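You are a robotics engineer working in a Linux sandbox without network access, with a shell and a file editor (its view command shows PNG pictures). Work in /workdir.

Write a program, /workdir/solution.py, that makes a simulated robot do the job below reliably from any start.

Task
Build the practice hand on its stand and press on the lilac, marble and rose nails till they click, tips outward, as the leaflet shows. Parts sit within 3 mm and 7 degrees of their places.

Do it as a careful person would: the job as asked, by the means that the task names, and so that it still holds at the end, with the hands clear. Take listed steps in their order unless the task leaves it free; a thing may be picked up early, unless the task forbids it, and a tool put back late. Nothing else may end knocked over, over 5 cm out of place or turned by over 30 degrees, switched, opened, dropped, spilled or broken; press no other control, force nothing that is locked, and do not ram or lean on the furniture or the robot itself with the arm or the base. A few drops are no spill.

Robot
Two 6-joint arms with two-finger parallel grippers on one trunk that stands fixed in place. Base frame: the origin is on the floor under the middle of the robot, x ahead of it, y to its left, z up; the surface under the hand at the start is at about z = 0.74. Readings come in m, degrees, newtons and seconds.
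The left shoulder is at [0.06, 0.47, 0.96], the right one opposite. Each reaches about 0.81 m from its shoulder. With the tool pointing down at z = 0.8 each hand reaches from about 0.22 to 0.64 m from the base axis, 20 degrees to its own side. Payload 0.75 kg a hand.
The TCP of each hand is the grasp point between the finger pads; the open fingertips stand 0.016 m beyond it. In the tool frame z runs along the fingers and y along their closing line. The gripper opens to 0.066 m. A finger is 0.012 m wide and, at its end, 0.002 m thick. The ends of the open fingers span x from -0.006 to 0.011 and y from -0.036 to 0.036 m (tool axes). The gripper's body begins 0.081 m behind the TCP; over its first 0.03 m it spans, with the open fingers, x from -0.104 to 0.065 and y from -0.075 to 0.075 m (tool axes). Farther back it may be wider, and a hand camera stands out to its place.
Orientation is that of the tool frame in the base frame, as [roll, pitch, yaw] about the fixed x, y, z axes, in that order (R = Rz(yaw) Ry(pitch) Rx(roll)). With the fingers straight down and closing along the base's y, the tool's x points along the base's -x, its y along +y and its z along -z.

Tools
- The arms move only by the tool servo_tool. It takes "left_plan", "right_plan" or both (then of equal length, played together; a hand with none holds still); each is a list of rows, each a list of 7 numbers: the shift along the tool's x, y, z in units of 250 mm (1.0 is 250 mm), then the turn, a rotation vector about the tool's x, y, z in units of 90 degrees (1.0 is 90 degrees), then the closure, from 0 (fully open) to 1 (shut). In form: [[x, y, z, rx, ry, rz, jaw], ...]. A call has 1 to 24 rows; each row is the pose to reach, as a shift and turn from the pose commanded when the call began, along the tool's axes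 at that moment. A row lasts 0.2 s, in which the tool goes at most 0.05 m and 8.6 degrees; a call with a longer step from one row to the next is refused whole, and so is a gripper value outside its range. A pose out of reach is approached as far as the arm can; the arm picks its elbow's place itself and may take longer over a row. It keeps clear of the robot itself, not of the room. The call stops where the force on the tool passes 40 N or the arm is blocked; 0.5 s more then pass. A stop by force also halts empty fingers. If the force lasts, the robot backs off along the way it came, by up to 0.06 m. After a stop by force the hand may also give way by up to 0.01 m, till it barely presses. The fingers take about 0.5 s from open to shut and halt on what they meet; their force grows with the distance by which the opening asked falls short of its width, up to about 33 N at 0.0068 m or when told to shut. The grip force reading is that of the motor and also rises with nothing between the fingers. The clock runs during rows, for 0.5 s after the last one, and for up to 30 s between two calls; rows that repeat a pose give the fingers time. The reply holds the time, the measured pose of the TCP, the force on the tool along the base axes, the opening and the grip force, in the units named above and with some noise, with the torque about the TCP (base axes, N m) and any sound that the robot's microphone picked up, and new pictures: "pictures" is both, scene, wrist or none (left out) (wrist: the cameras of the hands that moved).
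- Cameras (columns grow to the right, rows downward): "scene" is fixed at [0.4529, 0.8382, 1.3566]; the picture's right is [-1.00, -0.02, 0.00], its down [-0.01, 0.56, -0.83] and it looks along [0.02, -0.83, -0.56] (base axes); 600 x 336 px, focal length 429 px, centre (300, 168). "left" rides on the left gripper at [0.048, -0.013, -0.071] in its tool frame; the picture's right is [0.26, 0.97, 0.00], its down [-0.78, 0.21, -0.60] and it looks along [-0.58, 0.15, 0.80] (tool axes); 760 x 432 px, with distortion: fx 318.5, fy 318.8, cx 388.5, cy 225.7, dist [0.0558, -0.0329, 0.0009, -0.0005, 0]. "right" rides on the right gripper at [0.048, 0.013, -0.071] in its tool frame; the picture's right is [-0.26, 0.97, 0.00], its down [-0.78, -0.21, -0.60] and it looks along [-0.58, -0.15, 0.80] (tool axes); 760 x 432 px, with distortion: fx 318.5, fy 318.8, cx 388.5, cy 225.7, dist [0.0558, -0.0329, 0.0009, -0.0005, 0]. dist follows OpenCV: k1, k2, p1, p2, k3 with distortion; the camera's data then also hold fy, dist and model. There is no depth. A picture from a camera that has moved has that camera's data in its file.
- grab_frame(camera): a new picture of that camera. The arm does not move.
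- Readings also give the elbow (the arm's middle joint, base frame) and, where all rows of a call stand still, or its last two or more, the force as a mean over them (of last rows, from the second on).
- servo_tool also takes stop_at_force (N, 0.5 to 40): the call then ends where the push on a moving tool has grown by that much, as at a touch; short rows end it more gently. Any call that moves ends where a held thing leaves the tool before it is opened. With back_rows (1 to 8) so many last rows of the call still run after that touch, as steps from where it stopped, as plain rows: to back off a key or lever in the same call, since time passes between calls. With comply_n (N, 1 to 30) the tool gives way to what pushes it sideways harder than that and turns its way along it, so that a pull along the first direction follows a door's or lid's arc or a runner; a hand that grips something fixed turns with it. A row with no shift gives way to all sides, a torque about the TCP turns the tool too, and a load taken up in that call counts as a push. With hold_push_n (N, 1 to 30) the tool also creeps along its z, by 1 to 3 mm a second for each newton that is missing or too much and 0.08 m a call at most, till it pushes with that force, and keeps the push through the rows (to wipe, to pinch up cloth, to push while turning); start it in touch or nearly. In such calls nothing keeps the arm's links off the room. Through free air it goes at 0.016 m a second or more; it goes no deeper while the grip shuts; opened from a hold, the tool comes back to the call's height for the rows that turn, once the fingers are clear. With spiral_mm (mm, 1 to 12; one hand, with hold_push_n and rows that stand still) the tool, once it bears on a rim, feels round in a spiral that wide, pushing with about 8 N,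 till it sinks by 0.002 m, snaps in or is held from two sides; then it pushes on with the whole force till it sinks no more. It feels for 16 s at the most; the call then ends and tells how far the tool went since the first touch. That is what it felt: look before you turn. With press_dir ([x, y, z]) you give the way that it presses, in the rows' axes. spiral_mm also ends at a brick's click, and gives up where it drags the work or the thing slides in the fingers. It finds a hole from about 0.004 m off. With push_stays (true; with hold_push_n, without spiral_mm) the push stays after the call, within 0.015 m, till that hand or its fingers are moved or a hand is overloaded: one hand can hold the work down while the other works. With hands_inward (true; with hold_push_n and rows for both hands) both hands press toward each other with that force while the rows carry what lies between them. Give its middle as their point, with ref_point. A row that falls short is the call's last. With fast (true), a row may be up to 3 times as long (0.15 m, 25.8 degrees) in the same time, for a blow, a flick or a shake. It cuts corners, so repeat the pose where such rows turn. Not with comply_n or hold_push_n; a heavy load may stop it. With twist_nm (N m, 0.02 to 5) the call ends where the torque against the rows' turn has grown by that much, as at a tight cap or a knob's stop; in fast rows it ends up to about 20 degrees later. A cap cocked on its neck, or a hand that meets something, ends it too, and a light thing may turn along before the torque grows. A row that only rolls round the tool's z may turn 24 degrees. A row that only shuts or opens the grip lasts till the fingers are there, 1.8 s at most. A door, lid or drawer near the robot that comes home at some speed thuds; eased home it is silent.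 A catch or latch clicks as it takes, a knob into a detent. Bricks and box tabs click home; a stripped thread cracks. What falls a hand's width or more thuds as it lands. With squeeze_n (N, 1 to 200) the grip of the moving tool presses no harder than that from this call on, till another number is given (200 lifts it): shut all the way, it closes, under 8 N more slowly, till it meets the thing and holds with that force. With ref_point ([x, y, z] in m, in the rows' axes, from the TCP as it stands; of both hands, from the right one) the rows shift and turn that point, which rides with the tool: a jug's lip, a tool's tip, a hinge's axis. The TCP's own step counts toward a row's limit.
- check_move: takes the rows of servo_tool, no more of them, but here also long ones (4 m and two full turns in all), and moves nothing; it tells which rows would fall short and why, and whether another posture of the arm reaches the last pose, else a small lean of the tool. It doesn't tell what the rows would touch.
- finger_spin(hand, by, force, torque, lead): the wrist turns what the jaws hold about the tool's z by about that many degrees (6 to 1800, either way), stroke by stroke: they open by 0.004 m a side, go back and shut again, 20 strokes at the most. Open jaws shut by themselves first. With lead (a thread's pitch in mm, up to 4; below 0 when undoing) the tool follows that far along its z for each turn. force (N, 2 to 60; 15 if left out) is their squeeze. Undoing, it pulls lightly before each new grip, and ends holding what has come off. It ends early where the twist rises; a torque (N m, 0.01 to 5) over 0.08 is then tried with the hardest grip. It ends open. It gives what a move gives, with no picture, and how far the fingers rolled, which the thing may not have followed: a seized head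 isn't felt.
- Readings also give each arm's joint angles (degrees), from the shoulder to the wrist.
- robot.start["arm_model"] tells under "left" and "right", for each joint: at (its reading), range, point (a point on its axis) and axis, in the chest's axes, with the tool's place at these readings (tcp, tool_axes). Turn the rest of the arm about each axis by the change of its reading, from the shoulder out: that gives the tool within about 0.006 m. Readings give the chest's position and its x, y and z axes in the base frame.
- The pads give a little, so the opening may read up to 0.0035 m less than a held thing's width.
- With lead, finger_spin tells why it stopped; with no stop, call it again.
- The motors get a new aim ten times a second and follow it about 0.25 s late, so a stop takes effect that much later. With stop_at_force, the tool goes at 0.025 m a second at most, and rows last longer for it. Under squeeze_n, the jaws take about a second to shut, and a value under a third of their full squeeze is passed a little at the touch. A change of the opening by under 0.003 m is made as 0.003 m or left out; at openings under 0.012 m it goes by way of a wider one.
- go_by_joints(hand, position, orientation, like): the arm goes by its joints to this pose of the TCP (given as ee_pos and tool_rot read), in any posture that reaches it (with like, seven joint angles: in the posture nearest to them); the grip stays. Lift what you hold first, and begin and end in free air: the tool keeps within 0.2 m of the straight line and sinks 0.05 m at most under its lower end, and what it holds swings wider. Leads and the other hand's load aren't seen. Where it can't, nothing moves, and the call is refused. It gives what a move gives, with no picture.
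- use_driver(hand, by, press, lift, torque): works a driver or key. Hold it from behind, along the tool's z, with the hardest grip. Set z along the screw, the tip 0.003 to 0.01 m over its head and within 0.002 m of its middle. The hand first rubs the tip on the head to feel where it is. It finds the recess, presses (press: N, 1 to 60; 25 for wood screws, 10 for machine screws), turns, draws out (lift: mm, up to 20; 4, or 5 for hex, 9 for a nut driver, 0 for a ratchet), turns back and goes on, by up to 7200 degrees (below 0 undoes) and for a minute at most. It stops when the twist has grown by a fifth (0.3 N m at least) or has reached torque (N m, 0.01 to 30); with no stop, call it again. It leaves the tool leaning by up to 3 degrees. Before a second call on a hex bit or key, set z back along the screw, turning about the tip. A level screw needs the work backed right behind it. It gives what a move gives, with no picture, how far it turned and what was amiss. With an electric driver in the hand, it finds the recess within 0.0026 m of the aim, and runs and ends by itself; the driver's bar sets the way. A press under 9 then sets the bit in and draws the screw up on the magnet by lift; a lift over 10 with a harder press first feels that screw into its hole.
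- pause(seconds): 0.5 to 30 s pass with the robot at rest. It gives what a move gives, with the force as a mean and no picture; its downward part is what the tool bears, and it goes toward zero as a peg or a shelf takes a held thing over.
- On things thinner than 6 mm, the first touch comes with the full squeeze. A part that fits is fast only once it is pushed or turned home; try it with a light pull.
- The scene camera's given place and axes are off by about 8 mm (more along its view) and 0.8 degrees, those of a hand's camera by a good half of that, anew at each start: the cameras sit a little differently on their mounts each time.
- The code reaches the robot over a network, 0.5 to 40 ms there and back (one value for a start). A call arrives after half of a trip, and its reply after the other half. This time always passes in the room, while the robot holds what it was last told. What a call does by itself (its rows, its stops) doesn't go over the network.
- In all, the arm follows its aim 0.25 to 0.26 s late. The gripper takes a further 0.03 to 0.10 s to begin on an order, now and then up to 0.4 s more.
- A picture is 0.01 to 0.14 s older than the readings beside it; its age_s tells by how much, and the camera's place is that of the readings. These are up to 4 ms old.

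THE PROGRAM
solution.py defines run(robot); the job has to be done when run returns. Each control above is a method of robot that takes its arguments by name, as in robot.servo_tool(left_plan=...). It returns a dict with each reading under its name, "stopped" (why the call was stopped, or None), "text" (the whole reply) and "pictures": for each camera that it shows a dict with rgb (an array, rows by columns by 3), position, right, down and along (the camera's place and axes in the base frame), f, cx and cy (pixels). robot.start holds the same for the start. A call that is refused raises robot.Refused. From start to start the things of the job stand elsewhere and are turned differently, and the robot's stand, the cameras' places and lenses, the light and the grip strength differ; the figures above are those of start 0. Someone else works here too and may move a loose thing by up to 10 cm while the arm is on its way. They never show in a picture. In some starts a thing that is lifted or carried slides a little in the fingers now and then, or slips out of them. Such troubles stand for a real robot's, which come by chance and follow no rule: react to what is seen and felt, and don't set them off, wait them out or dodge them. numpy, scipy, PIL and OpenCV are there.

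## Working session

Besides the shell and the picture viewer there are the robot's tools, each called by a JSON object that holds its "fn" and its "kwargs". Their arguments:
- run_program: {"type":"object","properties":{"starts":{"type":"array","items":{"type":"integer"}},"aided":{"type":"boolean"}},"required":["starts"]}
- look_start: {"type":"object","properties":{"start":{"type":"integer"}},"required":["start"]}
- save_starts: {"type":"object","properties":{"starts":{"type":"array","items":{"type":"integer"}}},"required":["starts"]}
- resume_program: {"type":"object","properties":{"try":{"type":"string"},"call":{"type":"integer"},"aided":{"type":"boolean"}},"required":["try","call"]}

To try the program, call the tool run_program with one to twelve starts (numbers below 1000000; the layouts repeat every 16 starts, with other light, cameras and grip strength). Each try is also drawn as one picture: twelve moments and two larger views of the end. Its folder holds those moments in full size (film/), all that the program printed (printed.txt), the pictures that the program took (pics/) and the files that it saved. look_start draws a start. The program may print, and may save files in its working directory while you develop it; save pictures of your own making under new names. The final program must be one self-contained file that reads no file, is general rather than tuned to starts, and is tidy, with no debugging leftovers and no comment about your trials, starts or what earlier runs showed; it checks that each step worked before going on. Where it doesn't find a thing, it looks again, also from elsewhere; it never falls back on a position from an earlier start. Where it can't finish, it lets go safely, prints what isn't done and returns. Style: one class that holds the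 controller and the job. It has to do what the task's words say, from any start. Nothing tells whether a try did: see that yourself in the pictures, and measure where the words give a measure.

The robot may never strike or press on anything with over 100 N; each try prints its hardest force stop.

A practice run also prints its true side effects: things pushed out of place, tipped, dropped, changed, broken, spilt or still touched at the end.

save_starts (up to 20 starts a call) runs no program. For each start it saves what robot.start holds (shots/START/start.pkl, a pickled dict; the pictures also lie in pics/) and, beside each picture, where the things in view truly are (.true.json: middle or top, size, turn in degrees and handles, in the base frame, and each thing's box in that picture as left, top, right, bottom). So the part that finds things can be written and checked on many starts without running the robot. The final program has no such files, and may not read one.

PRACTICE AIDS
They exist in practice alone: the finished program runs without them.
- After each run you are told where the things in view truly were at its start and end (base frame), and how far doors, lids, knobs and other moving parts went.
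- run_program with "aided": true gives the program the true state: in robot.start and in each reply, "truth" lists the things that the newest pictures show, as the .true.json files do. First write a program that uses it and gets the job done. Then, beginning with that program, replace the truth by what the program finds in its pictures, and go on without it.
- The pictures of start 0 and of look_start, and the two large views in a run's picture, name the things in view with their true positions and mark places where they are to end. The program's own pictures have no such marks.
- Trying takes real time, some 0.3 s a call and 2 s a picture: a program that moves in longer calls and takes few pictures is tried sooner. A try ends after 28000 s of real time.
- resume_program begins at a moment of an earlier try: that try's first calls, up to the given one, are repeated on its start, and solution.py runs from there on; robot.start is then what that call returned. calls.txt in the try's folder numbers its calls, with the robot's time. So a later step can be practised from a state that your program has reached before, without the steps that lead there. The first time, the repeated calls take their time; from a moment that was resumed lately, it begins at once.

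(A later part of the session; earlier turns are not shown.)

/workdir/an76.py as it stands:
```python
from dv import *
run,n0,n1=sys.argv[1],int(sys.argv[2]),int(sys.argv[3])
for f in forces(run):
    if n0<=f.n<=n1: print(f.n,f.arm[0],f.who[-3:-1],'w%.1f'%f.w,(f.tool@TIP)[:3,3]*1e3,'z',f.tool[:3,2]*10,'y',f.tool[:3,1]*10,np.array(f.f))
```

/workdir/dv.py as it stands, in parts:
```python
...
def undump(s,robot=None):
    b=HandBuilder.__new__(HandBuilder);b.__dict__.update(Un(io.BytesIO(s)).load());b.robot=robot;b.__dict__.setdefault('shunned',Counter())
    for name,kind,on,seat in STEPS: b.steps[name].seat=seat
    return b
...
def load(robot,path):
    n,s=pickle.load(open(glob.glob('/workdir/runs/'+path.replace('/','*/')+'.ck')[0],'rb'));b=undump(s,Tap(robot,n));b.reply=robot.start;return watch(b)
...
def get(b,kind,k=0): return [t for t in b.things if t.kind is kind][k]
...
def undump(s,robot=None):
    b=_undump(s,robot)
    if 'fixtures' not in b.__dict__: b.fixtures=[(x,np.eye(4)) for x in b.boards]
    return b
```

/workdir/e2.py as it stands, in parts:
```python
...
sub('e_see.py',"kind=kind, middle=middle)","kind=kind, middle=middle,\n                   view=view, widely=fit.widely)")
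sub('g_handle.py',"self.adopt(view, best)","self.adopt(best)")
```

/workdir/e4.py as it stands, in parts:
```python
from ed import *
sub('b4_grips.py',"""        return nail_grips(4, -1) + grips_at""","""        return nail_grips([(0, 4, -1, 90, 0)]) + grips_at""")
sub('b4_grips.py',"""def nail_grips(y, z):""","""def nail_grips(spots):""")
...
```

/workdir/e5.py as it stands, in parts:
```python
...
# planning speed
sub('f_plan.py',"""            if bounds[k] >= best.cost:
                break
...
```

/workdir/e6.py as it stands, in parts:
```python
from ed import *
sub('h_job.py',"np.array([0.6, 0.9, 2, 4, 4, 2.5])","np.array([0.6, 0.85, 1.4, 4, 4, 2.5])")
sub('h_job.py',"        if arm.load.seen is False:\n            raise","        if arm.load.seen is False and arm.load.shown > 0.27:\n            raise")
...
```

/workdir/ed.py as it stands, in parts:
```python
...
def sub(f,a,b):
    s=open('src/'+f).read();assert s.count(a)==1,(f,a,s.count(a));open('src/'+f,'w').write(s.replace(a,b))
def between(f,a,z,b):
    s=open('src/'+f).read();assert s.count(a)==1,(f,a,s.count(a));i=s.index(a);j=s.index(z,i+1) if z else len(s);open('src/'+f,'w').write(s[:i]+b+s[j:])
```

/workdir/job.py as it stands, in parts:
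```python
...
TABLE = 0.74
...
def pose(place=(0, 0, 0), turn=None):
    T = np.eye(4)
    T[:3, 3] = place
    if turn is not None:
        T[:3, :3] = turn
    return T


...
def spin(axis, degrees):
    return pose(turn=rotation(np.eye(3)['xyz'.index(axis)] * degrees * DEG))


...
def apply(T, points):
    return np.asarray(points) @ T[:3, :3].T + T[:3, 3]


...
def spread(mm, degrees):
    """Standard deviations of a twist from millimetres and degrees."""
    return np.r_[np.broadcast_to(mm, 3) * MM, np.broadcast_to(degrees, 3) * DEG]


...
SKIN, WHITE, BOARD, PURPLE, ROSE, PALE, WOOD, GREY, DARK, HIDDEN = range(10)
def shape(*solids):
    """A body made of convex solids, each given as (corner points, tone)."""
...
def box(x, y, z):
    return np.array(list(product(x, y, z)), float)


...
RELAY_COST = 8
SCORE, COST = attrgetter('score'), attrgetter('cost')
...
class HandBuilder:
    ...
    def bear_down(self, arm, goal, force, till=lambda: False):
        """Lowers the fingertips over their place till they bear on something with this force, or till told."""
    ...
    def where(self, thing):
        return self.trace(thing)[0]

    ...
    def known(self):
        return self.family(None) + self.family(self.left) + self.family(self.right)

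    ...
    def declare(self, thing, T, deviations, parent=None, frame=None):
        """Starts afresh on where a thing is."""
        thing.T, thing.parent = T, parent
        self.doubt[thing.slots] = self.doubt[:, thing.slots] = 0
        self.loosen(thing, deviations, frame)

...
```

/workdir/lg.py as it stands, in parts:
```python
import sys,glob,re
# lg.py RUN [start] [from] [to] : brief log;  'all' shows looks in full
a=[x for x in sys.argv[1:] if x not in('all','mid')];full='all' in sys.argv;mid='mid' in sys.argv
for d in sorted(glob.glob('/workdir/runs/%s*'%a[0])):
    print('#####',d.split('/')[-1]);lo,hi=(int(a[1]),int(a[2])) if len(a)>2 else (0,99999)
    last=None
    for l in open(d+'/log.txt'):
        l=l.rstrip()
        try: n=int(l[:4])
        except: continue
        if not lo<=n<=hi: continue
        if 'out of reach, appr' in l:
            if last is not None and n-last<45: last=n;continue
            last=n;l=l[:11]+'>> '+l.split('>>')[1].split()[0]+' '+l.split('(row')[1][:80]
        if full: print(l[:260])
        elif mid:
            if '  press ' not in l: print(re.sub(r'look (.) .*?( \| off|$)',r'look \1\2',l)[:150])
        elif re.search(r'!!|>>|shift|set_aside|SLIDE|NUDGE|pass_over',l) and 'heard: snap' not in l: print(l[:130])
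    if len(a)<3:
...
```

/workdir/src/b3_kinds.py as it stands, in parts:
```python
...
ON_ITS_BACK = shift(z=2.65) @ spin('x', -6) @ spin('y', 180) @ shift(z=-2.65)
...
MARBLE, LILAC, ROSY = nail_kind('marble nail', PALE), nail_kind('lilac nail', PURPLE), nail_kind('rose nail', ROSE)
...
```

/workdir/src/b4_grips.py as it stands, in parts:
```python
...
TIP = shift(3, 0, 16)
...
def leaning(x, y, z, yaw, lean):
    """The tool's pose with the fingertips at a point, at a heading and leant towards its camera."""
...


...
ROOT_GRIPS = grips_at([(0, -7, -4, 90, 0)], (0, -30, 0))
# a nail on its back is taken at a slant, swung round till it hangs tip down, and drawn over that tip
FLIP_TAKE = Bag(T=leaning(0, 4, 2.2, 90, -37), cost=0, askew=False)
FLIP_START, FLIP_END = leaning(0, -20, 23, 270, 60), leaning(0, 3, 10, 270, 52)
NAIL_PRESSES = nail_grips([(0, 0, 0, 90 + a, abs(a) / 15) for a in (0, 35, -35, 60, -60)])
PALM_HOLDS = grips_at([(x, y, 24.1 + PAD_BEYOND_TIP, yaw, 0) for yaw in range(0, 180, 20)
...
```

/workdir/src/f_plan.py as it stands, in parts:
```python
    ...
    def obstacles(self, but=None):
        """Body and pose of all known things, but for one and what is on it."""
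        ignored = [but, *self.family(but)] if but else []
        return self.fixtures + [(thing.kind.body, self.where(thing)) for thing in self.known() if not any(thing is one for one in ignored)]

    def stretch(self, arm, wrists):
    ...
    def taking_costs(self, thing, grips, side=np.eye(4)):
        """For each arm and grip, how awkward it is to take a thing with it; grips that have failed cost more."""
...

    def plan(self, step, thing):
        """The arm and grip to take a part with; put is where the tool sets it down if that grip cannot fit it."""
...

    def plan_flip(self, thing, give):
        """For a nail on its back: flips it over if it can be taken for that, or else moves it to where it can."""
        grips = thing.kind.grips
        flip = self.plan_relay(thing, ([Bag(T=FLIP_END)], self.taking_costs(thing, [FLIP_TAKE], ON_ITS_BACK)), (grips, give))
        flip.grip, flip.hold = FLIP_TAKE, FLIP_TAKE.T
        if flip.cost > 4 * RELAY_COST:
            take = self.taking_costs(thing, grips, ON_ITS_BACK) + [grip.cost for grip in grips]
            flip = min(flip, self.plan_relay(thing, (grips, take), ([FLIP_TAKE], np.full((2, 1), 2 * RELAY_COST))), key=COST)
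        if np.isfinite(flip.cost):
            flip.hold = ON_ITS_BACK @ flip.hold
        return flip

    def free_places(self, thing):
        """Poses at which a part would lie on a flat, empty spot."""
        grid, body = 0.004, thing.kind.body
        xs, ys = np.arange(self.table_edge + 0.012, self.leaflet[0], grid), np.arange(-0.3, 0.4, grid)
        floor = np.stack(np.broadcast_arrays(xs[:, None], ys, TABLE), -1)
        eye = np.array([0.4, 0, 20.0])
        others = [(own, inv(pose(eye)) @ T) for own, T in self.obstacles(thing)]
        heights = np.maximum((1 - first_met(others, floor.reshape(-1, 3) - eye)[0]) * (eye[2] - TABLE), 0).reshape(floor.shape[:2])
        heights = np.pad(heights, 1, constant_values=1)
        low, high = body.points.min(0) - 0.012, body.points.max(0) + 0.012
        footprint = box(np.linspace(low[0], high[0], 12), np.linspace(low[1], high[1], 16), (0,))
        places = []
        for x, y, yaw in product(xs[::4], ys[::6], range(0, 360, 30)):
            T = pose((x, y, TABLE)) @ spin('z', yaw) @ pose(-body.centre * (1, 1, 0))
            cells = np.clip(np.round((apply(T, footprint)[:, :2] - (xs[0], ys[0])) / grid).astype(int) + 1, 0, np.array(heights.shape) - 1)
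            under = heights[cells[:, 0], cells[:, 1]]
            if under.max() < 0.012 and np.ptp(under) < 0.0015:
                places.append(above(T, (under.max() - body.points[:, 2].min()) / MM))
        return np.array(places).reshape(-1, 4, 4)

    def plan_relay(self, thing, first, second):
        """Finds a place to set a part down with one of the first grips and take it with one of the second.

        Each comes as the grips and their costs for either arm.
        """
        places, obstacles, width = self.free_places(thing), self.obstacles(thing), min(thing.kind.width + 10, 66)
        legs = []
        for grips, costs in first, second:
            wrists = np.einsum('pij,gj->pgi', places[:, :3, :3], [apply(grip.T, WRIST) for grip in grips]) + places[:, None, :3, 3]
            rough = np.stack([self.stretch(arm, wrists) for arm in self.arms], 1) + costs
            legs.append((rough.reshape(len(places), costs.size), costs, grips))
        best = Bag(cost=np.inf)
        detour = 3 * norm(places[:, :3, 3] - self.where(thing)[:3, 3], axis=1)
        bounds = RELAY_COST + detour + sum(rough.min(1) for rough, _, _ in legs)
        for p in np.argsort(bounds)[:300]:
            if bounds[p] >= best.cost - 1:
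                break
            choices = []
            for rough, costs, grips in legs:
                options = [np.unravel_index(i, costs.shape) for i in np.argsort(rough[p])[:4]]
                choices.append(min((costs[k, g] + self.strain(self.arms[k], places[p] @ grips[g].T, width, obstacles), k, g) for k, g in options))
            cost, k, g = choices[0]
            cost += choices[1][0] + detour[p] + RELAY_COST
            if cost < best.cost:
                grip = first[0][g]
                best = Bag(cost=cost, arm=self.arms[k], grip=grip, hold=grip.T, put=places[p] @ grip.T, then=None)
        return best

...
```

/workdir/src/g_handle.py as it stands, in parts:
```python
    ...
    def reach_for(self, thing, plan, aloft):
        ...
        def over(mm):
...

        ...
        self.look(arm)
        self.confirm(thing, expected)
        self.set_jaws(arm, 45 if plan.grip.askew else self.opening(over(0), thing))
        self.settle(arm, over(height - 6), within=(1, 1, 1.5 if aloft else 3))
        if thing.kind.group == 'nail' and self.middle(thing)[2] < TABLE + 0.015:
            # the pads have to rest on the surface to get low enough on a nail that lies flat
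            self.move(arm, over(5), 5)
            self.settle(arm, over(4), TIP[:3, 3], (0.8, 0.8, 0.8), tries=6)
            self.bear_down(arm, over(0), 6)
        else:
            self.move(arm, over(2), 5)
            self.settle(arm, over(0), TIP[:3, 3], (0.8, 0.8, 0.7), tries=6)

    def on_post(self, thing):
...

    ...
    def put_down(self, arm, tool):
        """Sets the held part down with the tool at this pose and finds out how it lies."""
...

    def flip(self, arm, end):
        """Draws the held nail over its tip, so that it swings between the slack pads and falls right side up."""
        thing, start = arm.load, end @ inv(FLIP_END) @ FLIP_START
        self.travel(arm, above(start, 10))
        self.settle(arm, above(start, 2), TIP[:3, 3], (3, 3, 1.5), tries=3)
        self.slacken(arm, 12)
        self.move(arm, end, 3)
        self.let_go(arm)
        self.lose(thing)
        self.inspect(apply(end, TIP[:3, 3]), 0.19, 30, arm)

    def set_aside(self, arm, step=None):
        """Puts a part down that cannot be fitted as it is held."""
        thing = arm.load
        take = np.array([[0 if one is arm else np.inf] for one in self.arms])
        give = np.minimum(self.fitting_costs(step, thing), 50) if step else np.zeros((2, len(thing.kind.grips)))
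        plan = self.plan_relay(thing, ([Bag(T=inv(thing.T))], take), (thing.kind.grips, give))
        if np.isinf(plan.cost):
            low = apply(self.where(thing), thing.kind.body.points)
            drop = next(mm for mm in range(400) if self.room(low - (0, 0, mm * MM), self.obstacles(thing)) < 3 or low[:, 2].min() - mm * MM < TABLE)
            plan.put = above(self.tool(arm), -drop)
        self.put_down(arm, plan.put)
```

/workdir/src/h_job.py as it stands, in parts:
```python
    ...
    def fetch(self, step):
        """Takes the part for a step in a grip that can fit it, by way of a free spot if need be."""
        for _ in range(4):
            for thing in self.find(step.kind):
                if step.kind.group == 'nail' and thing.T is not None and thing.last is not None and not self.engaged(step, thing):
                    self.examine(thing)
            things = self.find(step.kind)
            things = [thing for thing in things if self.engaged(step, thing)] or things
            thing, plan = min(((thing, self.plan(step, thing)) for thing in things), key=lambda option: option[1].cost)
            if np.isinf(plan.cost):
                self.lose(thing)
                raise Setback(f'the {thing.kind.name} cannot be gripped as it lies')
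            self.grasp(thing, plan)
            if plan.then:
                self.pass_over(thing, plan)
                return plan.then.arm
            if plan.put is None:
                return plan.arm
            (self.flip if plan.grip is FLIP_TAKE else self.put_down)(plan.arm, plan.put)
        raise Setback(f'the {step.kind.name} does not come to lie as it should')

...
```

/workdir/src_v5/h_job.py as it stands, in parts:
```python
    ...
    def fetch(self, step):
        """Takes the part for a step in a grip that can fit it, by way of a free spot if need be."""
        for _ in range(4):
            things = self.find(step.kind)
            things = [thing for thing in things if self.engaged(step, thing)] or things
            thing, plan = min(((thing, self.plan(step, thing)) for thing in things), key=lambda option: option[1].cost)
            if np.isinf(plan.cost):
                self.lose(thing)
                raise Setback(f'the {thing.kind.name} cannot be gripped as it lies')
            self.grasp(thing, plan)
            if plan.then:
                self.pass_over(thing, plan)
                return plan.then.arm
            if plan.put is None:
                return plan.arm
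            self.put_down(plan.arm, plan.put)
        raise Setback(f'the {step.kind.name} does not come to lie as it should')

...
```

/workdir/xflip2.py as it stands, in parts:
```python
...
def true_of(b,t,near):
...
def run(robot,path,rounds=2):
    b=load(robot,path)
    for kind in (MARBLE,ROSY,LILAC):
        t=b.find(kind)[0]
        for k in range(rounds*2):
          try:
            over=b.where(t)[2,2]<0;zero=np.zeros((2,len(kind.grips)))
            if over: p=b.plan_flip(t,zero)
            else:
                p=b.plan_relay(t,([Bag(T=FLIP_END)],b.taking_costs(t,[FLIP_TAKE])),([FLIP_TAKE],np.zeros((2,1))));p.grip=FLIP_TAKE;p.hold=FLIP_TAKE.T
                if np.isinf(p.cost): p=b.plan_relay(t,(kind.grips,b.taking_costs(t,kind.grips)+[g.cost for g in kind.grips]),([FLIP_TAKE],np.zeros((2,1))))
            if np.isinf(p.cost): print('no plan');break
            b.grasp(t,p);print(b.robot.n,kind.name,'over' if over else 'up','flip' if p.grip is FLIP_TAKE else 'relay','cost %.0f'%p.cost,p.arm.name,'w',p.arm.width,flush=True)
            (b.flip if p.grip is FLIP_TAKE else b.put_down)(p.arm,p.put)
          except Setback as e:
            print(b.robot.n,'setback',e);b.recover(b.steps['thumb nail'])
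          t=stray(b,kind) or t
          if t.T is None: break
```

View /workdir/v/a.png

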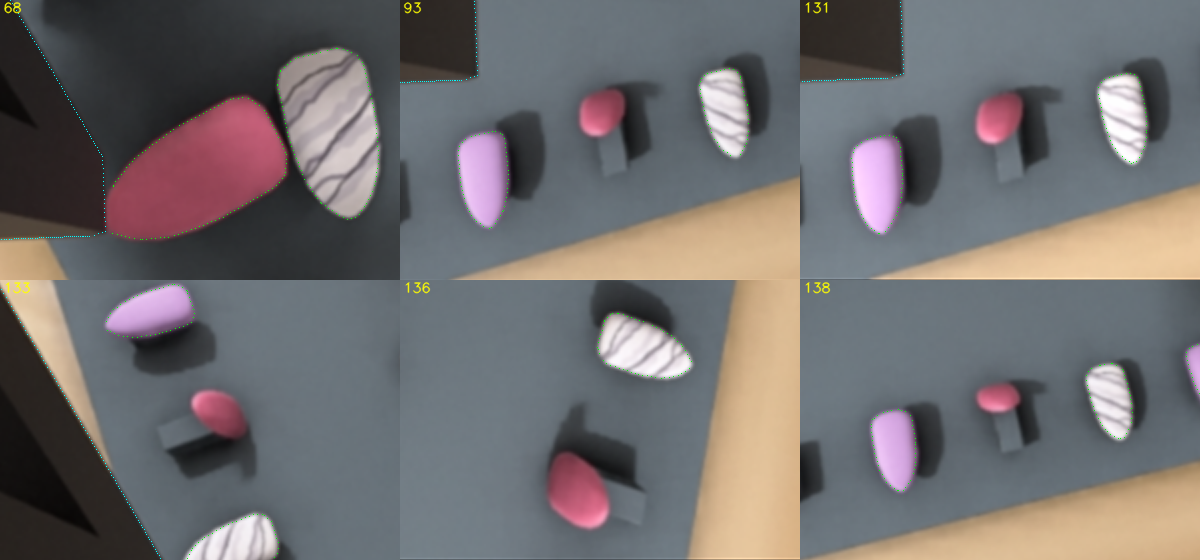

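```bash
cd /workdir && python3 - <<'P'
from ed import *
between('b4_grips.py',"# a nail on its back","NAIL_PRESSES",'''# a nail on its back is taken at a slant and swung round till it hangs root down, past upright, from where it falls over
FLIP_TAKE = Bag(T=leaning(0, 3, 3.5, 270, -41), cost=0, askew=False)
FLIP_DROP = Bag(T=leaning(0, 10, 29, 90, 66))
''')
sub('b3_kinds.py',"KINDS = ","""POST_WITH_NAIL = shape((box((-9, 9), (-15, 15), (-12, 6)), GREY))
KINDS = """)
sub('f_plan.py',"""        return self.fixtures + [(thing.kind.body, self.where(thing)) for thing in self.known() if not any(thing is one for one in ignored)]
""","""        return self.fixtures + [(POST_WITH_NAIL if self.on_post(thing) else thing.kind.body, self.where(thing))
                                for thing in self.known() if not any(thing is one for one in ignored)]
""")
between('f_plan.py',"    def plan_flip(self","    def free_places(",'''    def plan_flip(self, thing, give):
        """For a nail on its back: flips it over if it can well be taken for that, or else moves it to where it can."""
        grips = thing.kind.grips
        flip = self.plan_relay(thing, ([FLIP_DROP], self.taking_costs(thing, [FLIP_TAKE], ON_ITS_BACK)), (grips, give), 0.03)
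        flip.grip, flip.hold = FLIP_TAKE, FLIP_TAKE.T
        take = self.taking_costs(thing, grips, ON_ITS_BACK) + [grip.cost for grip in grips]
        best = min(flip, self.plan_relay(thing, (grips, take), ([FLIP_TAKE], np.full((2, 1), 3 * RELAY_COST)), 0.02), key=COST)
        if np.isfinite(best.cost):
            best.hold = ON_ITS_BACK @ best.hold
        return best

''')
sub('f_plan.py','''    def free_places(self, thing):
        """Poses at which a part would lie on a flat, empty spot."""''','''    def free_places(self, thing, margin):
        """Poses at which a part would lie on a flat spot with so much empty room around it."""''')
sub('f_plan.py',"body.points.min(0) - 0.012, body.points.max(0) + 0.012","body.points.min(0) - margin, body.points.max(0) + margin")
sub('f_plan.py',"def plan_relay(self, thing, first, second):","def plan_relay(self, thing, first, second, margin=0.012):")
sub('f_plan.py',"self.free_places(thing), ","self.free_places(thing, margin), ")
between('g_handle.py',"    def flip(self","    def set_aside(","")
sub('h_job.py',"(self.flip if plan.grip is FLIP_TAKE else self.put_down)(plan.arm, plan.put)","self.put_down(plan.arm, plan.put)")
sub('g_handle.py',"self.bear_down(arm, over(0), 6)","self.bear_down(arm, over(0), 8)")
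s=open('xflip2.py').read()
s=s.replace("([Bag(T=FLIP_END)],b.taking_costs(t,[FLIP_TAKE])),([FLIP_TAKE],np.zeros((2,1))))","([FLIP_DROP],b.taking_costs(t,[FLIP_TAKE])),([FLIP_TAKE],np.zeros((2,1))),.03)").replace("(b.flip if p.grip is FLIP_TAKE else b.put_down)(p.arm,p.put)","goal=apply(p.put,TIP[:3,3]);b.put_down(p.arm,p.put);x=true_of(b,t,goal);print('   goal',goal*1e3,'true',x and (np.array(x['centre'])*1e3,x['tilt']))")
open('xflip2.py','w').write(s)
P
./build.sh; cat > an83.py <<'P'
from dv import *
# flip plans offline, with the finished hand's layout of each start
for d in sorted(glob.glob('runs/053*')):
    f=d+'/middle_nail.ck'
    if not os.path.exists(f): continue
    n,s=pickle.load(open(f,'rb'));b=undump(s);st=b.steps['middle nail'];t=get(b,MARBLE)
    T=b.where(t);o=[]
    for dx,dy,yaw in (.035,.02,20),(-.04,0,100),(.0,.08,-60):
        b.declare(t,pose((T[0,3]+dx,T[1,3]+dy,TABLE+.006))@spin('z',yaw)@ON_ITS_BACK,spread(1,1));t0=time.time()
        p=b.plan(st,t)
        o.append('inf' if np.isinf(p.cost) else '%s %s %.0f %s %.0fs'%('flip' if p.grip is FLIP_TAKE else 'relay',p.arm.name[0],p.cost,(apply(p.put,TIP[:3,3])*1e3).round(),time.time()-t0))
    print(d[-2:],' | '.join(o))
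P
python3 an83.py
```

```text
64 flip r 18 [ 441. -194.  775.] 5s | flip r 18 [ 441. -194.  775.] 7s | relay r 33 [ 374. -106.  745.] 4s
65 flip r 18 [ 434. -194.  775.] 5s | flip r 22 [ 434. -194.  775.] 5s | relay r 47 [ 434. -132.  745.] 2s
66 flip r 23 [ 499. -194.  775.] 4s | relay r 33 [ 465. -129.  745.] 2s | flip r 23 [ 499. -194.  775.] 5s
67 flip r 19 [ 419. -194.  775.] 8s | flip r 16 [ 419. -194.  775.] 10s | relay r 33 [ 368. -106.  745.] 6s
68 flip r 20 [ 508. -194.  775.] 4s | relay r 33 [ 474. -153.  745.] 3s | inf
69 flip r 18 [ 390. -194.  775.] 8s | flip r 18 [ 390. -194.  775.] 9s | relay r 33 [ 387. -106.  745.] 4s
70 flip r 18 [ 447. -242.  775.] 4s | flip r 22 [ 447. -242.  775.] 4s | relay r 47 [ 431. -180.  745.] 2s
73 flip r 18 [ 422. -242.  775.] 3s | flip r 15 [ 422. -242.  775.] 5s | flip r 24 [ 422. -242.  775.] 4s
74 flip r 20 [ 415. -194.  775.] 4s | flip r 16 [ 415. -194.  775.] 5s | relay r 33 [ 399. -104.  745.] 2s
75 flip r 19 [ 422. -242.  775.] 3s | flip r 23 [ 422. -242.  775.] 3s | relay r 47 [ 422. -180.  745.] 1s
77 flip r 18 [ 434. -242.  775.] 3s | flip r 16 [ 434. -242.  775.] 3s | flip r 15 [ 434. -242.  775.] 3s
```

{"fn": "resume_program", "kwargs": {"try": "053_start74", "call": 29, "aided": true}}

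```text
start 74: the program ran to its end; ended at 947 s after 350 calls; force stops 0; side effects: none; picture: runs/060_start74/film.png
truly, at the start (base frame, m): hand stand middle [0.443, 0.072, 0.759], turned -90.0 degrees; purple cradle bar middle [0.283, 0.195, 0.754], turned 81.0 degrees; practice palm middle [0.467, 0.246, 0.758], turned 2.0 degrees; long practice finger middle [0.409, -0.076, 0.754], turned -110.0 degrees; practice thumb middle [0.446, -0.13, 0.755], turned -90.0 degrees; medium practice finger middle [0.44, -0.172, 0.754], turned 93.0 degrees; short practice finger middle [0.445, -0.21, 0.754], turned -90.0 degrees; medium practice finger middle [0.437, -0.25, 0.754], turned -90.0 degrees; lilac nail middle [0.322, -0.13, 0.76], turned -90.0 degrees; rose nail middle [0.322, -0.17, 0.76], turned -90.0 degrees; marble nail middle [0.322, -0.21, 0.76], turned -90.0 degrees; lilac nail middle [0.322, -0.25, 0.76], turned -90.0 degrees; finger board middle [0.395, -0.17, 0.749], turned -90.0 degrees; palm board middle [0.41, 0.275, 0.743], turned -90.0 degrees; leaflet middle [0.741, 0.114, 0.873], turned -98.0 degrees
truly, at the end (base frame, m): hand stand middle [0.443, 0.072, 0.759], turned -90.0 degrees; purple cradle bar middle [0.283, 0.195, 0.754], turned 81.0 degrees; practice palm middle [0.467, 0.246, 0.758], turned 2.0 degrees; long practice finger middle [0.383, -0.073, 0.754], turned -118.0 degrees; practice thumb middle [0.421, -0.13, 0.755], turned -89.0 degrees; medium practice finger middle [0.416, -0.173, 0.754], turned 95.0 degrees; short practice finger middle [0.418, -0.21, 0.754], turned -90.0 degrees; medium practice finger middle [0.411, -0.249, 0.754], turned -89.0 degrees; marble nail middle [0.348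, -0.179, 0.748], turned -31.0 degrees; lilac nail middle [0.282, 0.079, 0.742], turned -86.0 degrees; rose nail middle [0.338, -0.219, 0.748], turned 4.0 degrees; palm board middle [0.41, 0.275, 0.743], turned -90.0 degrees; finger board middle [0.359, -0.165, 0.749], turned -91.0 degrees; leaflet middle [0.741, 0.114, 0.873], turned -98.0 degrees
39 marble nail up relay cost 9 right w 13.299999999999999
   goal [ 369.  -200.5  745. ] true (array([ 361., -197.,  748.]), 0)
58 examined marble nail est tilt 1 hit 0.82 ('true tilt', 0, 'err', array([ 6. , -6.7,  5. ]), 'z 748')
75 setback the jaws did not close on the marble nail as they should
85 setback the marble nail is not where it was
101 examined marble nail est tilt 0 hit 0.56 ('true tilt', 0, 'err', array([ 3.7, -6.4,  5. ]), 'z 748')
118 setback the jaws did not close on the marble nail as they should
134 rose nail up relay cost 9 right w 13.299999999999999
   goal [ 353.  -152.5  745. ] true (array([ 344., -147.,  748.]), 0)
153 examined rose nail est tilt 1 hit 0.83 ('true tilt', 0, 'err', array([ 5.6, -7.1,  4.1]), 'z 748')
168 setback the jaws did not close on the rose nail as they should
179 setback the rose nail is not where it was
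196 examined rose nail est tilt 0 hit 0.67 ('true tilt', 0, 'err', array([ 7. , -7.9,  3.4]), 'z 748')
214 rose nail up relay cost 9 right w 12.6
   goal [ 351.  -224.   746.4] true (array([ 348., -218.,  748.]), 0)
236 examined rose nail est tilt 0 hit 0.85 ('true tilt', 0, 'err', array([ 7.1, -4.1,  4.7]), 'z 748')
247 lilac nail up relay cost 9 right w 12.9
   goal [ 319. -128.  745.] true (array([ 315., -126.,  748.]), 0)
267 examined lilac nail est tilt 0 hit 0.84 ('true tilt', 0, 'err', array([ 3.8, -8.3,  4.2]), 'z 748')
282 lilac nail up relay cost 23 right w 12.6
   goal [ 351. -132.  745.] true (array([ 346., -121.,  748.]), 0)
305 examined lilac nail est tilt 0 hit 0.77 ('true tilt', 0, 'err', array([ 7.1, -3.8,  3.9]), 'z 748')
319 lilac nail up relay cost 11 right w 13.299999999999999
   goal [ 351. -128.  745.] true (array([ 344., -127.,  748.]), 0)
341 examined lilac nail est tilt 0 hit 0.78 ('true tilt', 0, 'err', array([ 5.9, -6.5,  4. ]), 'z 748')
358 lilac nail up flip cost 33 right w 12.200000000000001
360 setback the lilac nail slipped out
379 examined lilac nail est tilt 0 hit 0.80 ('true tilt', 0, 'err', array([ 3.1, -3.1,  1. ]), 'z 742')
```

```bash
cd /workdir && grep -h " edge " runs/053*/log.txt | cut -c1-330; python3 lg.py 060 30 120 all | cut -c1-170
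```

```text
  29  151s edge 0.221 stand 0,2,0|1|t0/0  cradle -3,1,-0|1|t4/0  palm -3,4,-0|1|t1/0  long f 1,2,0|0|t0/0  medium 3,1,0|1|t0/0  medium 2,2,0|0|t0/0  short  3,2,0|0|t0/0  thumb 2,2,0|0|t0/0  marble 1,1,2|1|t0/0  marble nail LOST  lilac  2,-119,-1|0|t1/0  lilac  1,0,1|0|t0/0
  29  118s edge 0.278 stand 8,-11,-0|-0|t0/0  cradle 10,-9,-0|-1|t4/5  palm 11,-11,-1|-0|t0/0  long f 7,-11,-0|-1|t0/0  medium 6,-11,0|-1|t0/0  medium 4,-11,0|-0|t1/0  short  6,-11,0|-1|t0/0  thumb 6,-11,0|-1|t0/0  marble 4,-9,1|-2|t0/0  marble 5,-9,1|-2|t0/0  lilac  4,-10,1|-2|t0/0  lilac  5,-9,1|-2|t0/0  rose n 5,-9,1|-2|t0/0
  29  132s edge 0.311 stand -2,-5,-0|-0|t0/0  cradle -2,-3,-0|-1|t6/8  palm -2,-3,-1|-1|t0/0  long f -3,-5,1|-55|t0/90  medium -5,-6,0|-1|t0/0  medium -4,-5,0|-1|t0/0  short  -4,-6,0|-0|t0/0  thumb -4,-5,0|-0|t0/0  marble -5,-4,1|-2|t0/0  marble -6,-5,1|-2|t0/0  lilac  -5,-4,1|-1|t0/0  lilac  -6,-5,1|-1|t0/0  rose n -5,-4,1|-1|t
  29  154s edge 0.215 stand -3,-0,-0|0|t0/0  cradle -3,-0,0|0|t9/12  palm -3,0,-1|0|t0/0  long f -3,-0,1|0|t0/0  medium -3,-2,-0|-0|t3/3  medium -3,-1,0|-0|t0/0  short  -2,-1,0|0|t0/0  thumb -3,-1,0|-0|t0/0  marble -4,-1,1|-0|t0/0  marble nail LOST  lilac  -4,-1,1|0|t0/0  lilac nail LOST  rose n -6,-2,-2|-0|t1/0
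  29  145s edge 0.320 stand 4,-3,0|0|t0/0  cradle 3,-2,-2|0|t6/5  palm 3,-1,-2|0|t0/0  long f 3,-0,4|0|t0/0  medium 5,-0,5|-0|t1/2  medium 6,-4,2|1|t1/0  short  4,-0,4|0|t0/0  thumb 4,-0,4|0|t0/0  marble 3,-0,5|-1|t2/0  marble 3,-1,5|-0|t2/0  lilac  3,-0,4|0|t2/0  lilac  3,-1,6|-0|t1/0  rose n 3,-1,5|-0|t1/0
  29  163s edge 0.218 stand 0,-0,-0|-0|t0/0  cradle -0,-0,-1|1|t3/0  palm 1,0,-1|-0|t1/0  long f 0,1,1|-0|t0/0  medium 0,1,0|-0|t0/0  medium 0,1,0|-0|t0/0  short  1,1,0|-0|t0/0  thumb 1,1,0|1|t0/0  marble -0,1,1|-1|t0/0  marble -1,0,-0|-0|t1/0  lilac  -0,1,1|-0|t0/0  lilac nail LOST  rose n -0,1,1|-0|t0/0
  30  120s edge 0.275 stand 5,4,-0|1|t0/0  cradle 3,1,2|2|t5/6  palm 2,4,-1|1|t0/0  long f 6,3,1|1|t0/0  medium 8,3,0|1|t0/0  medium 9,2,0|0|t0/0  short  8,3,0|1|t0/0  thumb 7,3,0|1|t0/0  marble 8,2,1|-0|t0/0  marble 6,2,1|0|t0/0  lilac  8,2,0|-0|t0/0  lilac  6,2,1|0|t0/0  rose n 7,2,1|-1|t0/0
  30  122s edge 0.266 stand 0,-3,-0|-0|t0/0  cradle 1,-2,-0|0|t3/0  palm 2,-3,-0|-0|t1/0  long f -0,-4,1|-0|t0/0  medium -1,-5,0|-1|t0/0  medium -1,-4,0|-0|t0/0  short  -1,-4,0|-0|t0/0  thumb -0,-4,0|-0|t0/0  marble -1,-3,1|-1|t0/0  marble -2,-3,1|-1|t0/0  lilac  -2,-4,1|-1|t0/0  lilac  -2,-3,1|-1|t0/0  rose n -1,-3,1|-1|t0/0
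  29  145s edge 0.227 stand 7,-10,0|-0|t0/0  cradle 7,-7,-4|-1|t0/8  palm 8,-8,-5|-0|t1/0  long f 4,-7,4|-1|t0/0  medium 4,-7,4|-0|t0/0  medium 3,-7,4|-1|t0/0  short  4,-7,4|-1|t0/0  thumb 5,-7,4|-1|t0/0  marble 5,-6,4|-1|t1/0  marble nail LOST  lilac  5,-6,5|-1|t1/0  lilac nail LOST  rose n 4,-5,5|-0|t1/0
  30  125s edge 0.266 stand -1,2,-0|0|t0/0  cradle -3,2,-1|-0|t2/0  palm -2,3,-1|0|t0/0  long f 1,2,0|0|t0/0  medium 0,2,0|0|t0/0  medium 0,2,1|0|t7/11  short  0,1,0|0|t0/0  thumb -1,2,0|0|t0/0  marble -1,1,1|-0|t0/0  marble -1,1,1|-1|t0/0  lilac  -0,1,1|-1|t0/0  lilac  -1,1,1|-1|t0/0  rose n -1,1,1|-1|t0/0
  30  140s edge 0.278 stand 9,-9,-0|-1|t0/0  cradle 10,-7,-2|-1|t12/5  palm 10,-8,-1|-0|t0/0  long f 8,-10,0|-0|t0/0  medium 6,-11,1|-0|t1/0  medium 6,-10,0|-0|t0/0  short  8,-13,1|-1|t1/0  thumb 8,-10,0|-0|t0/0  marble 6,-9,1|-1|t0/0  marble 6,-10,1|-2|t0/0  lilac  5,-10,1|-1|t0/0  lilac  6,-9,1|-1|t0/0  rose n 6,-9,1|-2|t0/0
  30  110s edge 0.260 stand -14,-9,-0|-1|t0/0  cradle -11,-4,-2|-1|t5/4  palm -10,-8,-1|-1|t0/0  long finger LOST  medium -19,-8,2|-0|t0/0  medium finger LOST  short finger LOST  thumb LOST  marble nail LOST  marble nail LOST  lilac nail LOST  lilac nail LOST  rose nail LOST
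##### 060_start74
  31   13s   look r stan:0.86/0.1 long:0.82/1.1 medi:0.84/1.1 medi:0.82/0.3 shor:0.81/1.0 thum:0.82/1.1 marb:0.86/1.0 lila:0.87/1.0 rose:0.87/0.3
  33   17s   look r stan:0.82/0.1 long:0.85/1.1 medi:0.84/1.1 shor:0.83/0.6 thum:0.83/1.1 marb:0.83/1.0 lila:0.87/0.8 rose:0.88/0.7
  39   23s   width 13.299999999999999 [ 0.  -0.1  0.7 -0.1  0.  -0. ]
  39   23s put_down [ 369.  -200.5  745. ]
  45   39s let_go
  51   49s   look r long:0.82/0.6 medi:0.85/1.1 medi:0.86/0.6 shor:0.85/1.1 thum:0.80/1.1 marb:0.87/1.0 marb:0.85/0.9 lila:0.72/0.4 rose:0.81/1.0
  53   53s   look r long:0.82/0.2 medi:0.85/1.1 medi:0.85/1.1 shor:0.86/1.1 thum:0.79/0.8 marb:0.87/1.0 marb:0.86/1.0 lila:0.78/0.4 lila:0.87/1.0 rose:0.87/0.7
  58   69s grasp marble nail right cost 34 lean 40 at [ 366.9 -203.7  750.5] relay
  61   78s   look r medi:0.76/0.4 medi:0.86/0.6 shor:0.85/0.6 marb:0.69/1.0 marb:0.85/1.0 lila:0.82/1.0 lila:0.86/1.0 rose:0.82/0.7
  63   82s   look r medi:0.79/0.4 medi:0.88/0.1 shor:0.87/0.4 marb:0.77/1.0 marb:0.84/1.0 lila:0.79/1.0 lila:0.87/0.8
  70   88s   press r [-0.9 -0.8  3.9] [-1.3  0.3  1.6]
  71   90s   press r [-1.  -1.6  2.1] [-0.3 -0.2  3.7]
  72   92s   press r [-0.3 -1.5  1.4] [ 0.  -1.3  7.4]
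  75   96s   !! in grasp the jaws did not close on the marble nail as they should
  75   96s recover
  77   99s review
  81  109s   look l stan:0.78/1.1 palm:0.85/0.9 thum:0.68/0.4
  81  111s grasp marble nail right cost 8 lean 0 at [ 366.2 -202.3  750. ] relay
  85  124s   look r stan:0.81/0.7 long:0.80/1.0 medi:0.56/1.1 medi:0.64/0.6 shor:0.60/0.4 thum:0.79/1.1 marb:0.71/1.0 rose:0.00/0.3
  85  124s   !! in grasp the marble nail is not where it was
  85  124s recover
  86  127s review
  89  134s   look l stan:0.78/1.1 palm:0.86/0.9
  92  143s   look r long:0.67/0.2 medi:0.64/1.1 medi:0.60/1.1 shor:0.57/1.1 thum:0.81/1.1 marb:0.87/1.0 marb:0.87/1.0 lila:0.88/1.0 rose:0.85/1.0
  94  147s   look r medi:0.58/1.1 medi:0.60/1.0 shor:0.60/1.1 thum:0.79/0.6 marb:0.82/1.0 marb:0.84/1.0 lila:0.79/0.6 lila:0.88/1.0 rose:0.81/0.7
 101  163s grasp marble nail right cost 27 lean 41 at [ 322.7 -224.4  750.5] relay
 104  171s   look r medi:0.67/0.7 shor:0.78/0.2 thum:0.86/0.0 marb:0.85/1.0 marb:0.82/1.0 lila:0.77/0.8 lila:0.88/1.0 rose:0.84/1.0
 106  174s   look r medi:0.46/0.1 marb:0.81/1.0 marb:0.82/1.0 lila:0.86/0.2 lila:0.88/1.0 rose:0.86/0.8
 115  185s   press r [ 0.4  1.3 10. ] [5.9 8.1 9.2]
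 118  190s   !! in grasp the jaws did not close on the marble nail as they should
 118  190s recover
 120  193s review
```

```bash
cd /workdir && python3 an76.py 060 64 77; python3 an76.py 060 108 119; python3 an76.py 060 160 169; cat show.py
```

```text
64 r ['grasp', 'reach_for'] w20.1 [ 368.  -199.5  775.6] z [ 3.3  5.7 -7.5] y [ 8.6 -5.1 -0. ] [ 0.7  1.2 -3. ]
65 r ['reach_for', 'settle'] w20.1 [ 367.7 -200.6  769.1] z [ 3.4  5.6 -7.6] y [ 8.6 -5.2  0. ] [ 1.6  0.1 -1.2]
66 r ['reach_for', 'move'] w20.1 [ 366.5 -198.9  759.1] z [ 3.4  5.7 -7.5] y [ 8.6 -5.2 -0.1] [-2.  -1.1 -0.5]
67 r ['reach_for', 'settle'] w20.1 [ 367.6 -201.8  756.7] z [ 3.5  5.4 -7.7] y [ 8.5 -5.3  0.1] [-1.3 -0.6 -1.2]
68 r ['reach_for', 'settle'] w20.1 [ 368.  -198.4  758.3] z [ 3.6  5.4 -7.6] y [ 8.5 -5.3  0.2] [-0.1 -0.6 -0.6]
69 r ['reach_for', 'settle'] w20.1 [ 367.7 -199.5  757.9] z [ 3.5  5.5 -7.6] y [ 8.5 -5.3  0.2] [-0.9  0.6 -0.7]
70 r ['reach_for', 'bear_down'] w20.1 [ 367.  -200.6  757.4] z [ 3.4  5.5 -7.6] y [ 8.5 -5.2  0. ] [-1.3  0.3  1.6]
71 r ['reach_for', 'bear_down'] w20.1 [ 366.9 -201.4  755.6] z [ 3.4  5.5 -7.6] y [ 8.5 -5.3 -0. ] [-0.3 -0.2  3.7]
72 r ['reach_for', 'bear_down'] w20.1 [ 367.6 -201.4  754.9] z [ 3.4  5.5 -7.6] y [ 8.5 -5.2 -0. ] [ 0.  -1.3  7.4]
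73 r ['grasp'] w0.0 [ 367.8 -201.9  754.9] z [ 3.4  5.5 -7.6] y [ 8.5 -5.2  0. ] [ 0.  -0.5  7. ]
74 r ['grasp'] w0.0 [ 367.8 -201.8  754.9] z [ 3.4  5.5 -7.6] y [ 8.5 -5.2  0. ] [-0.4  0.5  6.6]
75 r ['grasp'] w25.2 [ 368.4 -202.1  754.9] z [ 3.4  5.5 -7.6] y [ 8.5 -5.2  0. ] [ 0.9 -1.3  6.4]
76 r ['recover'] w25.2 [ 368.2 -202.   755.1] z [ 3.4  5.5 -7.6] y [ 8.5 -5.2  0. ] [ 1.  -0.5 -1.8]
77 r ['rise', 'move'] w25.2 [ 367.3 -201.3  784.9] z [ 3.3  5.6 -7.6] y [ 8.5 -5.2 -0. ] [-0.6  0.3 -2.2]
108 r ['reach_for', 'settle'] w27.9 [ 320.2 -226.6  769.2] z [-3.3 -5.6 -7.6] y [-8.6  5.   0. ] [ 3.2  3.5 -0.8]
109 r ['reach_for', 'move'] w28.2 [ 320.9 -225.7  763.5] z [-3.3 -5.6 -7.6] y [-8.7  5.   0. ] [-5.9 -7.5  3.2]
110 r ['reach_for', 'settle'] w28.2 [ 321.2 -225.6  763.4] z [-3.3 -5.6 -7.6] y [-8.7  5.   0. ] [-5.1 -6.  13.5]
111 r ['reach_for', 'settle'] w28.2 [ 321.2 -225.5  763.4] z [-3.3 -5.6 -7.6] y [-8.7  5.   0. ] [-4.4 -4.9  4.3]
112 r ['reach_for', 'settle'] w27.9 [ 321.1 -225.5  763.7] z [-3.3 -5.6 -7.6] y [-8.6  5.1 -0. ] [-3.9 -4.4  2.3]
113 r ['reach_for', 'settle'] w27.9 [ 321.1 -225.5  763.6] z [-3.3 -5.6 -7.6] y [-8.6  5.1 -0. ] [ 0.8  1.1 -0.1]
114 r ['reach_for', 'settle'] w27.9 [ 320.6 -226.2  764.3] z [-3.3 -5.7 -7.5] y [-8.6  5.1 -0. ] [-3.7 -5.4  1.6]
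115 r ['reach_for', 'bear_down'] w27.9 [ 320.7 -225.1  763.5] z [-3.3 -5.6 -7.6] y [-8.6  5.   0. ] [5.9 8.1 9.2]
116 r ['grasp'] w0.0 [ 319.3 -223.9  763.3] z [-3.3 -5.6 -7.6] y [-8.6  5.1  0. ] [-0.6  2.4  6.6]
117 r ['grasp'] w0.0 [ 319.4 -223.9  763.3] z [-3.3 -5.6 -7.6] y [-8.6  5.   0. ] [-0.4  1.7  6.5]
118 r ['grasp'] w25.2 [ 319.8 -224.5  763.6] z [-3.3 -5.6 -7.6] y [-8.6  5.1  0. ] [ 0.4 -0.3  0.5]
119 r ['recover'] w25.2 [ 319.9 -224.5  763.6] z [-3.3 -5.6 -7.6] y [-8.6  5.   0. ] [-1.4 -0.8  4. ]
160 r ['grasp', 'reach_for'] w27.9 [ 347.  -151.7  782.3] z [ 2.9  5.8 -7.6] y [ 8.9 -4.6 -0.1] [-0.3 -1.4 -0.6]
161 r ['reach_for', 'settle'] w27.9 [ 351.3 -152.3  777.9] z [ 3.2  5.8 -7.5] y [ 8.8 -4.7  0.1] [1.3 0.7 0.1]
162 r ['reach_for', 'move'] w27.9 [ 350.2 -151.4  758.3] z [ 3.   5.8 -7.5] y [ 8.9 -4.6 -0. ] [-1.3 -0.7 -2.4]
163 r ['reach_for', 'bear_down'] w27.9 [ 349.6 -153.4  756.6] z [ 3.   5.8 -7.6] y [ 8.9 -4.6 -0. ] [-0.1 -0.7  0.9]
164 r ['reach_for', 'bear_down'] w27.5 [ 349.8 -153.3  756.2] z [ 3.   5.7 -7.6] y [ 8.9 -4.6  0. ] [-1.7  0.   5.2]
165 r ['reach_for', 'bear_down'] w27.5 [ 349.9 -152.4  755.8] z [ 3.   5.8 -7.6] y [ 8.9 -4.6 -0. ] [-0.3 -1.1  6.7]
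166 r ['grasp'] w0.0 [ 347.9 -152.7  754.3] z [ 2.9  5.7 -7.6] y [ 8.9 -4.6 -0. ] [-1.5 -0.7  4. ]
167 r ['grasp'] w0.0 [ 348.  -152.7  754.3] z [ 2.9  5.7 -7.6] y [ 8.9 -4.6 -0. ] [-2.1 -0.5  6.1]
168 r ['grasp'] w25.2 [ 349.5 -153.4  754.6] z [ 3.   5.7 -7.6] y [ 8.9 -4.6  0. ] [-0.8 -1.2  6.3]
169 r ['recover'] w25.2 [ 350.4 -153.4  754.6] z [ 3.   5.7 -7.6] y [ 8.9 -4.6  0.1] [0.9 0.2 0.1]
from dv import *
# show.py run scale cols crop|- n...   overlays after observing
run=glob.glob('/workdir/runs/'+sys.argv[1]+'*')[0];sc=float(sys.argv[2]);crop=None if sys.argv[4]=='-' else tuple(map(int,sys.argv[4].split(',')));ims=[]
F=sorted(glob.glob(run+'/s*.pkl'));num=lambda f:int(f[-8:-4]);raw='raw' in sys.argv;sel=[]
for a in sys.argv[5:]:
    if a=='raw': continue
    x,_,y=a.partition('-');sel+=[f for f in F if int(x)<=num(f)<=int(y or x)]
for f in sel:
    b,v=replay(f)
    if raw:
        for t in b.things: t.T=None
    else: v.arm.load and b.follow_load(v);b.observe(v);print(num(f),hits(b))
    ims.append(overlay(b,v,sc,crop,tag=str(num(f))))
grid(ims,int(sys.argv[3]))
```

```bash
cd /workdir && python3 an76.py 060 77 86; python3 - <<'P'
from dv import *
for f in sorted(glob.glob('runs/060*/s0*.pkl')):
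    s,h,p,tr=pickle.load(open(f,'rb'))
    x=[t for t in tr if t['name']=='finger board'];y=[t for t in tr if 'thumb' in t['name']]
    print(f[-8:-4],x and x[0]['centre'][:2],y and y[0]['centre'][:2],end='; ')
P
python3 show.py 060 0.8 2 - 61 63 81 85
```

```text
77 r ['rise', 'move'] w25.2 [ 367.3 -201.3  784.9] z [ 3.3  5.6 -7.6] y [ 8.5 -5.2 -0. ] [-0.6  0.3 -2.2]
78 r ['park', 'travel'] w25.2 [ 310.6 -341.3  919.3] z [-0.8  2.  -9.8] y [1.2 9.7 1.9] [-0.3 -0.4 -5.7]
79 r ['park', 'travel'] w25.2 [ 307.8 -360.6  934.9] z [  0.1   0.1 -10. ] y [ 0.1 10.   0.1] [ 4.7  2.4 -0.3]
80 l ['inspect', 'travel'] w66.0 [376.3  86.7 880.6] z [ -0.7   0.7 -10. ] y [7.1 7.  0. ] [-0.1 -0.3  0.3]
81 l ['inspect', 'look'] w66.0 [376.4  86.7 880.6] z [ -0.7   0.7 -10. ] y [7.1 7.  0. ] [ 0.8 -0.1 -1. ]
82 l ['park', 'travel'] w66.0 [308.7 360.2 935.3] z [  0.1  -0.  -10. ] y [ 0.1 10.  -0. ] [ 2.3  0.9 -0.3]
83 r ['grasp', 'reach_for'] w66.0 [ 307.  -360.5  935.1] z [  0.1   0.  -10. ] y [ 0.1 10.   0. ] [ 1.4 -0.6 -1.4]
84 r ['reach_for', 'travel'] w66.0 [ 351.7 -219.2  807.9] z [ -0.  -0. -10.] y [-8.6  5.1  0. ] [ 3.   1.9 -0.6]
85 r ['reach_for', 'look'] w66.0 [ 351.6 -219.3  807.9] z [ -0.  -0. -10.] y [-8.6  5.1  0. ] [ 2.   1.4 -0.2]
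86 r ['rise', 'move'] w66.0 [ 351.1 -222.2  839.2] z [ -0.   -0.1 -10. ] y [-8.6  5.1 -0. ] [ 1.4 -0.6 -0.1]
0031 [0.395, -0.17] [0.446, -0.13]; 0033 [0.395, -0.17] [0.446, -0.13]; 0051 [0.389, -0.169] [0.441, -0.13]; 0053 [0.389, -0.169] [0.441, -0.13]; 0056 [0.389, -0.169] [0.441, -0.13]; 0058 [0.389, -0.169] [0.441, -0.13]; 0061 [0.389, -0.169] [0.441, -0.13]; 0063 [0.389, -0.169] [0.441, -0.13]; 0081 [0.382, -0.165] [0.438, -0.128]; 0085 [0.382, -0.165] [0.438, -0.128]; 0089 [0.382, -0.165] [0.438, -0.128]; 0092 [0.382, -0.165] [0.438, -0.128]; 0094 [0.382, -0.165] [0.438, -0.128]; 0097 [0.382, -0.165] [0.438, -0.128]; 0101 [0.382, -0.165] [0.438, -0.128]; 0104 [0.382, -0.165] [0.438, -0.128]; 0106 [0.382, -0.165] [0.438, -0.128]; 0123 [0.384, -0.166] [0.442, -0.13]; 0127 [0.384, -0.166] [0.442, -0.13]; 0129 [0.384, -0.166] [0.442, -0.13]; 0146 [0.38, -0.163] [0.439, -0.129]; 0148 [0.38, -0.163] [0.439, -0.129]; 0151 [0.38, -0.163] [0.439, -0.129]; 0153 [0.38, -0.163] [0.439, -0.129]; 0157 [0.38, -0.163] [0.439, -0.129]; 0159 [0.38, -0.163] [0.439, -0.129]; 0174 [0.376, -0.162] [0.436, -0.127]; 0179 [0.376, -0.162] [0.436, -0.127]; 0184 [0.376, -0.162] [0.436, -0.127]; 0187 [0.376, -0.162] [0.436, -0.127]; 0189 [0.376, -0.162] [0.436, -0.127]; 0191 [0.376, -0.162] [0.436, -0.127]; 0194 [0.376, -0.162] [0.436, -0.127]; 0196 [0.376, -0.162] [0.436, -0.127]; 0199 [0.376, -0.162] [0.436, -0.127]; 0201 [0.376, -0.162] [0.436, -0.127]; 0227 [0.371, -0.166] [0.431, -0.131]; 0229 [0.371, -0.166] [0.431, -0.131]; 0232 [0.371, -0.166] [0.431, -0.131]; 0236 [0.371, -0.166] [0.431, -0.131]; 0238 [0.371, -0.166] [0.431, -0.131]; 0240 [0.371, -0.166] [0.431, -0.131]; 0260 [0.36, -0.166] [0.422, -0.13]; 0262 [0.36, -0.166] [0.422, -0.13]; 0265 [0.36, -0.166] [0.422, -0.13]; 0267 [0.36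, -0.166] [0.422, -0.13]; 0270 [0.36, -0.166] [0.422, -0.13]; 0272 [0.36, -0.166] [0.422, -0.13]; 0296 [0.352, -0.168] [0.414, -0.131]; 0298 [0.352, -0.168] [0.414, -0.131]; 0301 [0.352, -0.168] [0.414, -0.131]; 0305 [0.352, -0.168] [0.414, -0.131]; 0308 [0.352, -0.168] [0.414, -0.131]; 0310 [0.352, -0.168] [0.414, -0.131]; 0332 [0.352, -0.166] [0.415, -0.13]; 0334 [0.352, -0.166] [0.415, -0.13]; 0337 [0.352, -0.166] [0.415, -0.13]; 0341 [0.352, -0.166] [0.415, -0.13]; 0343 [0.352, -0.166] [0.415, -0.13]; 0345 [0.352, -0.166] [0.415, -0.13]; 0365 [0.359, -0.165] [0.421, -0.13]; 0370 [0.359, -0.165] [0.421, -0.13]; 0374 [0.359, -0.165] [0.421, -0.13]; 0377 [0.359, -0.165] [0.421, -0.13]; 0379 [0.359, -0.165] [0.421, -0.13]; 61 medi:0.76/0.4 medi:0.86/0.6 shor:0.85/0.6 marb:0.69/1.0 marb:0.85/1.0 lila:0.82/1.0 lila:0.86/1.0 rose:0.82/0.7
63 medi:0.79/0.4 medi:0.88/0.1 shor:0.87/0.4 marb:0.77/1.0 marb:0.84/1.0 lila:0.79/1.0 lila:0.87/0.8
81 stan:0.78/1.1 palm:0.85/0.9 thum:0.68/0.4
85 stan:0.81/0.7 medi:0.56/1.1 medi:0.64/0.6 shor:0.60/0.4 thum:0.79/1.1 marb:0.71/1.0 rose:0.00/0.3
```

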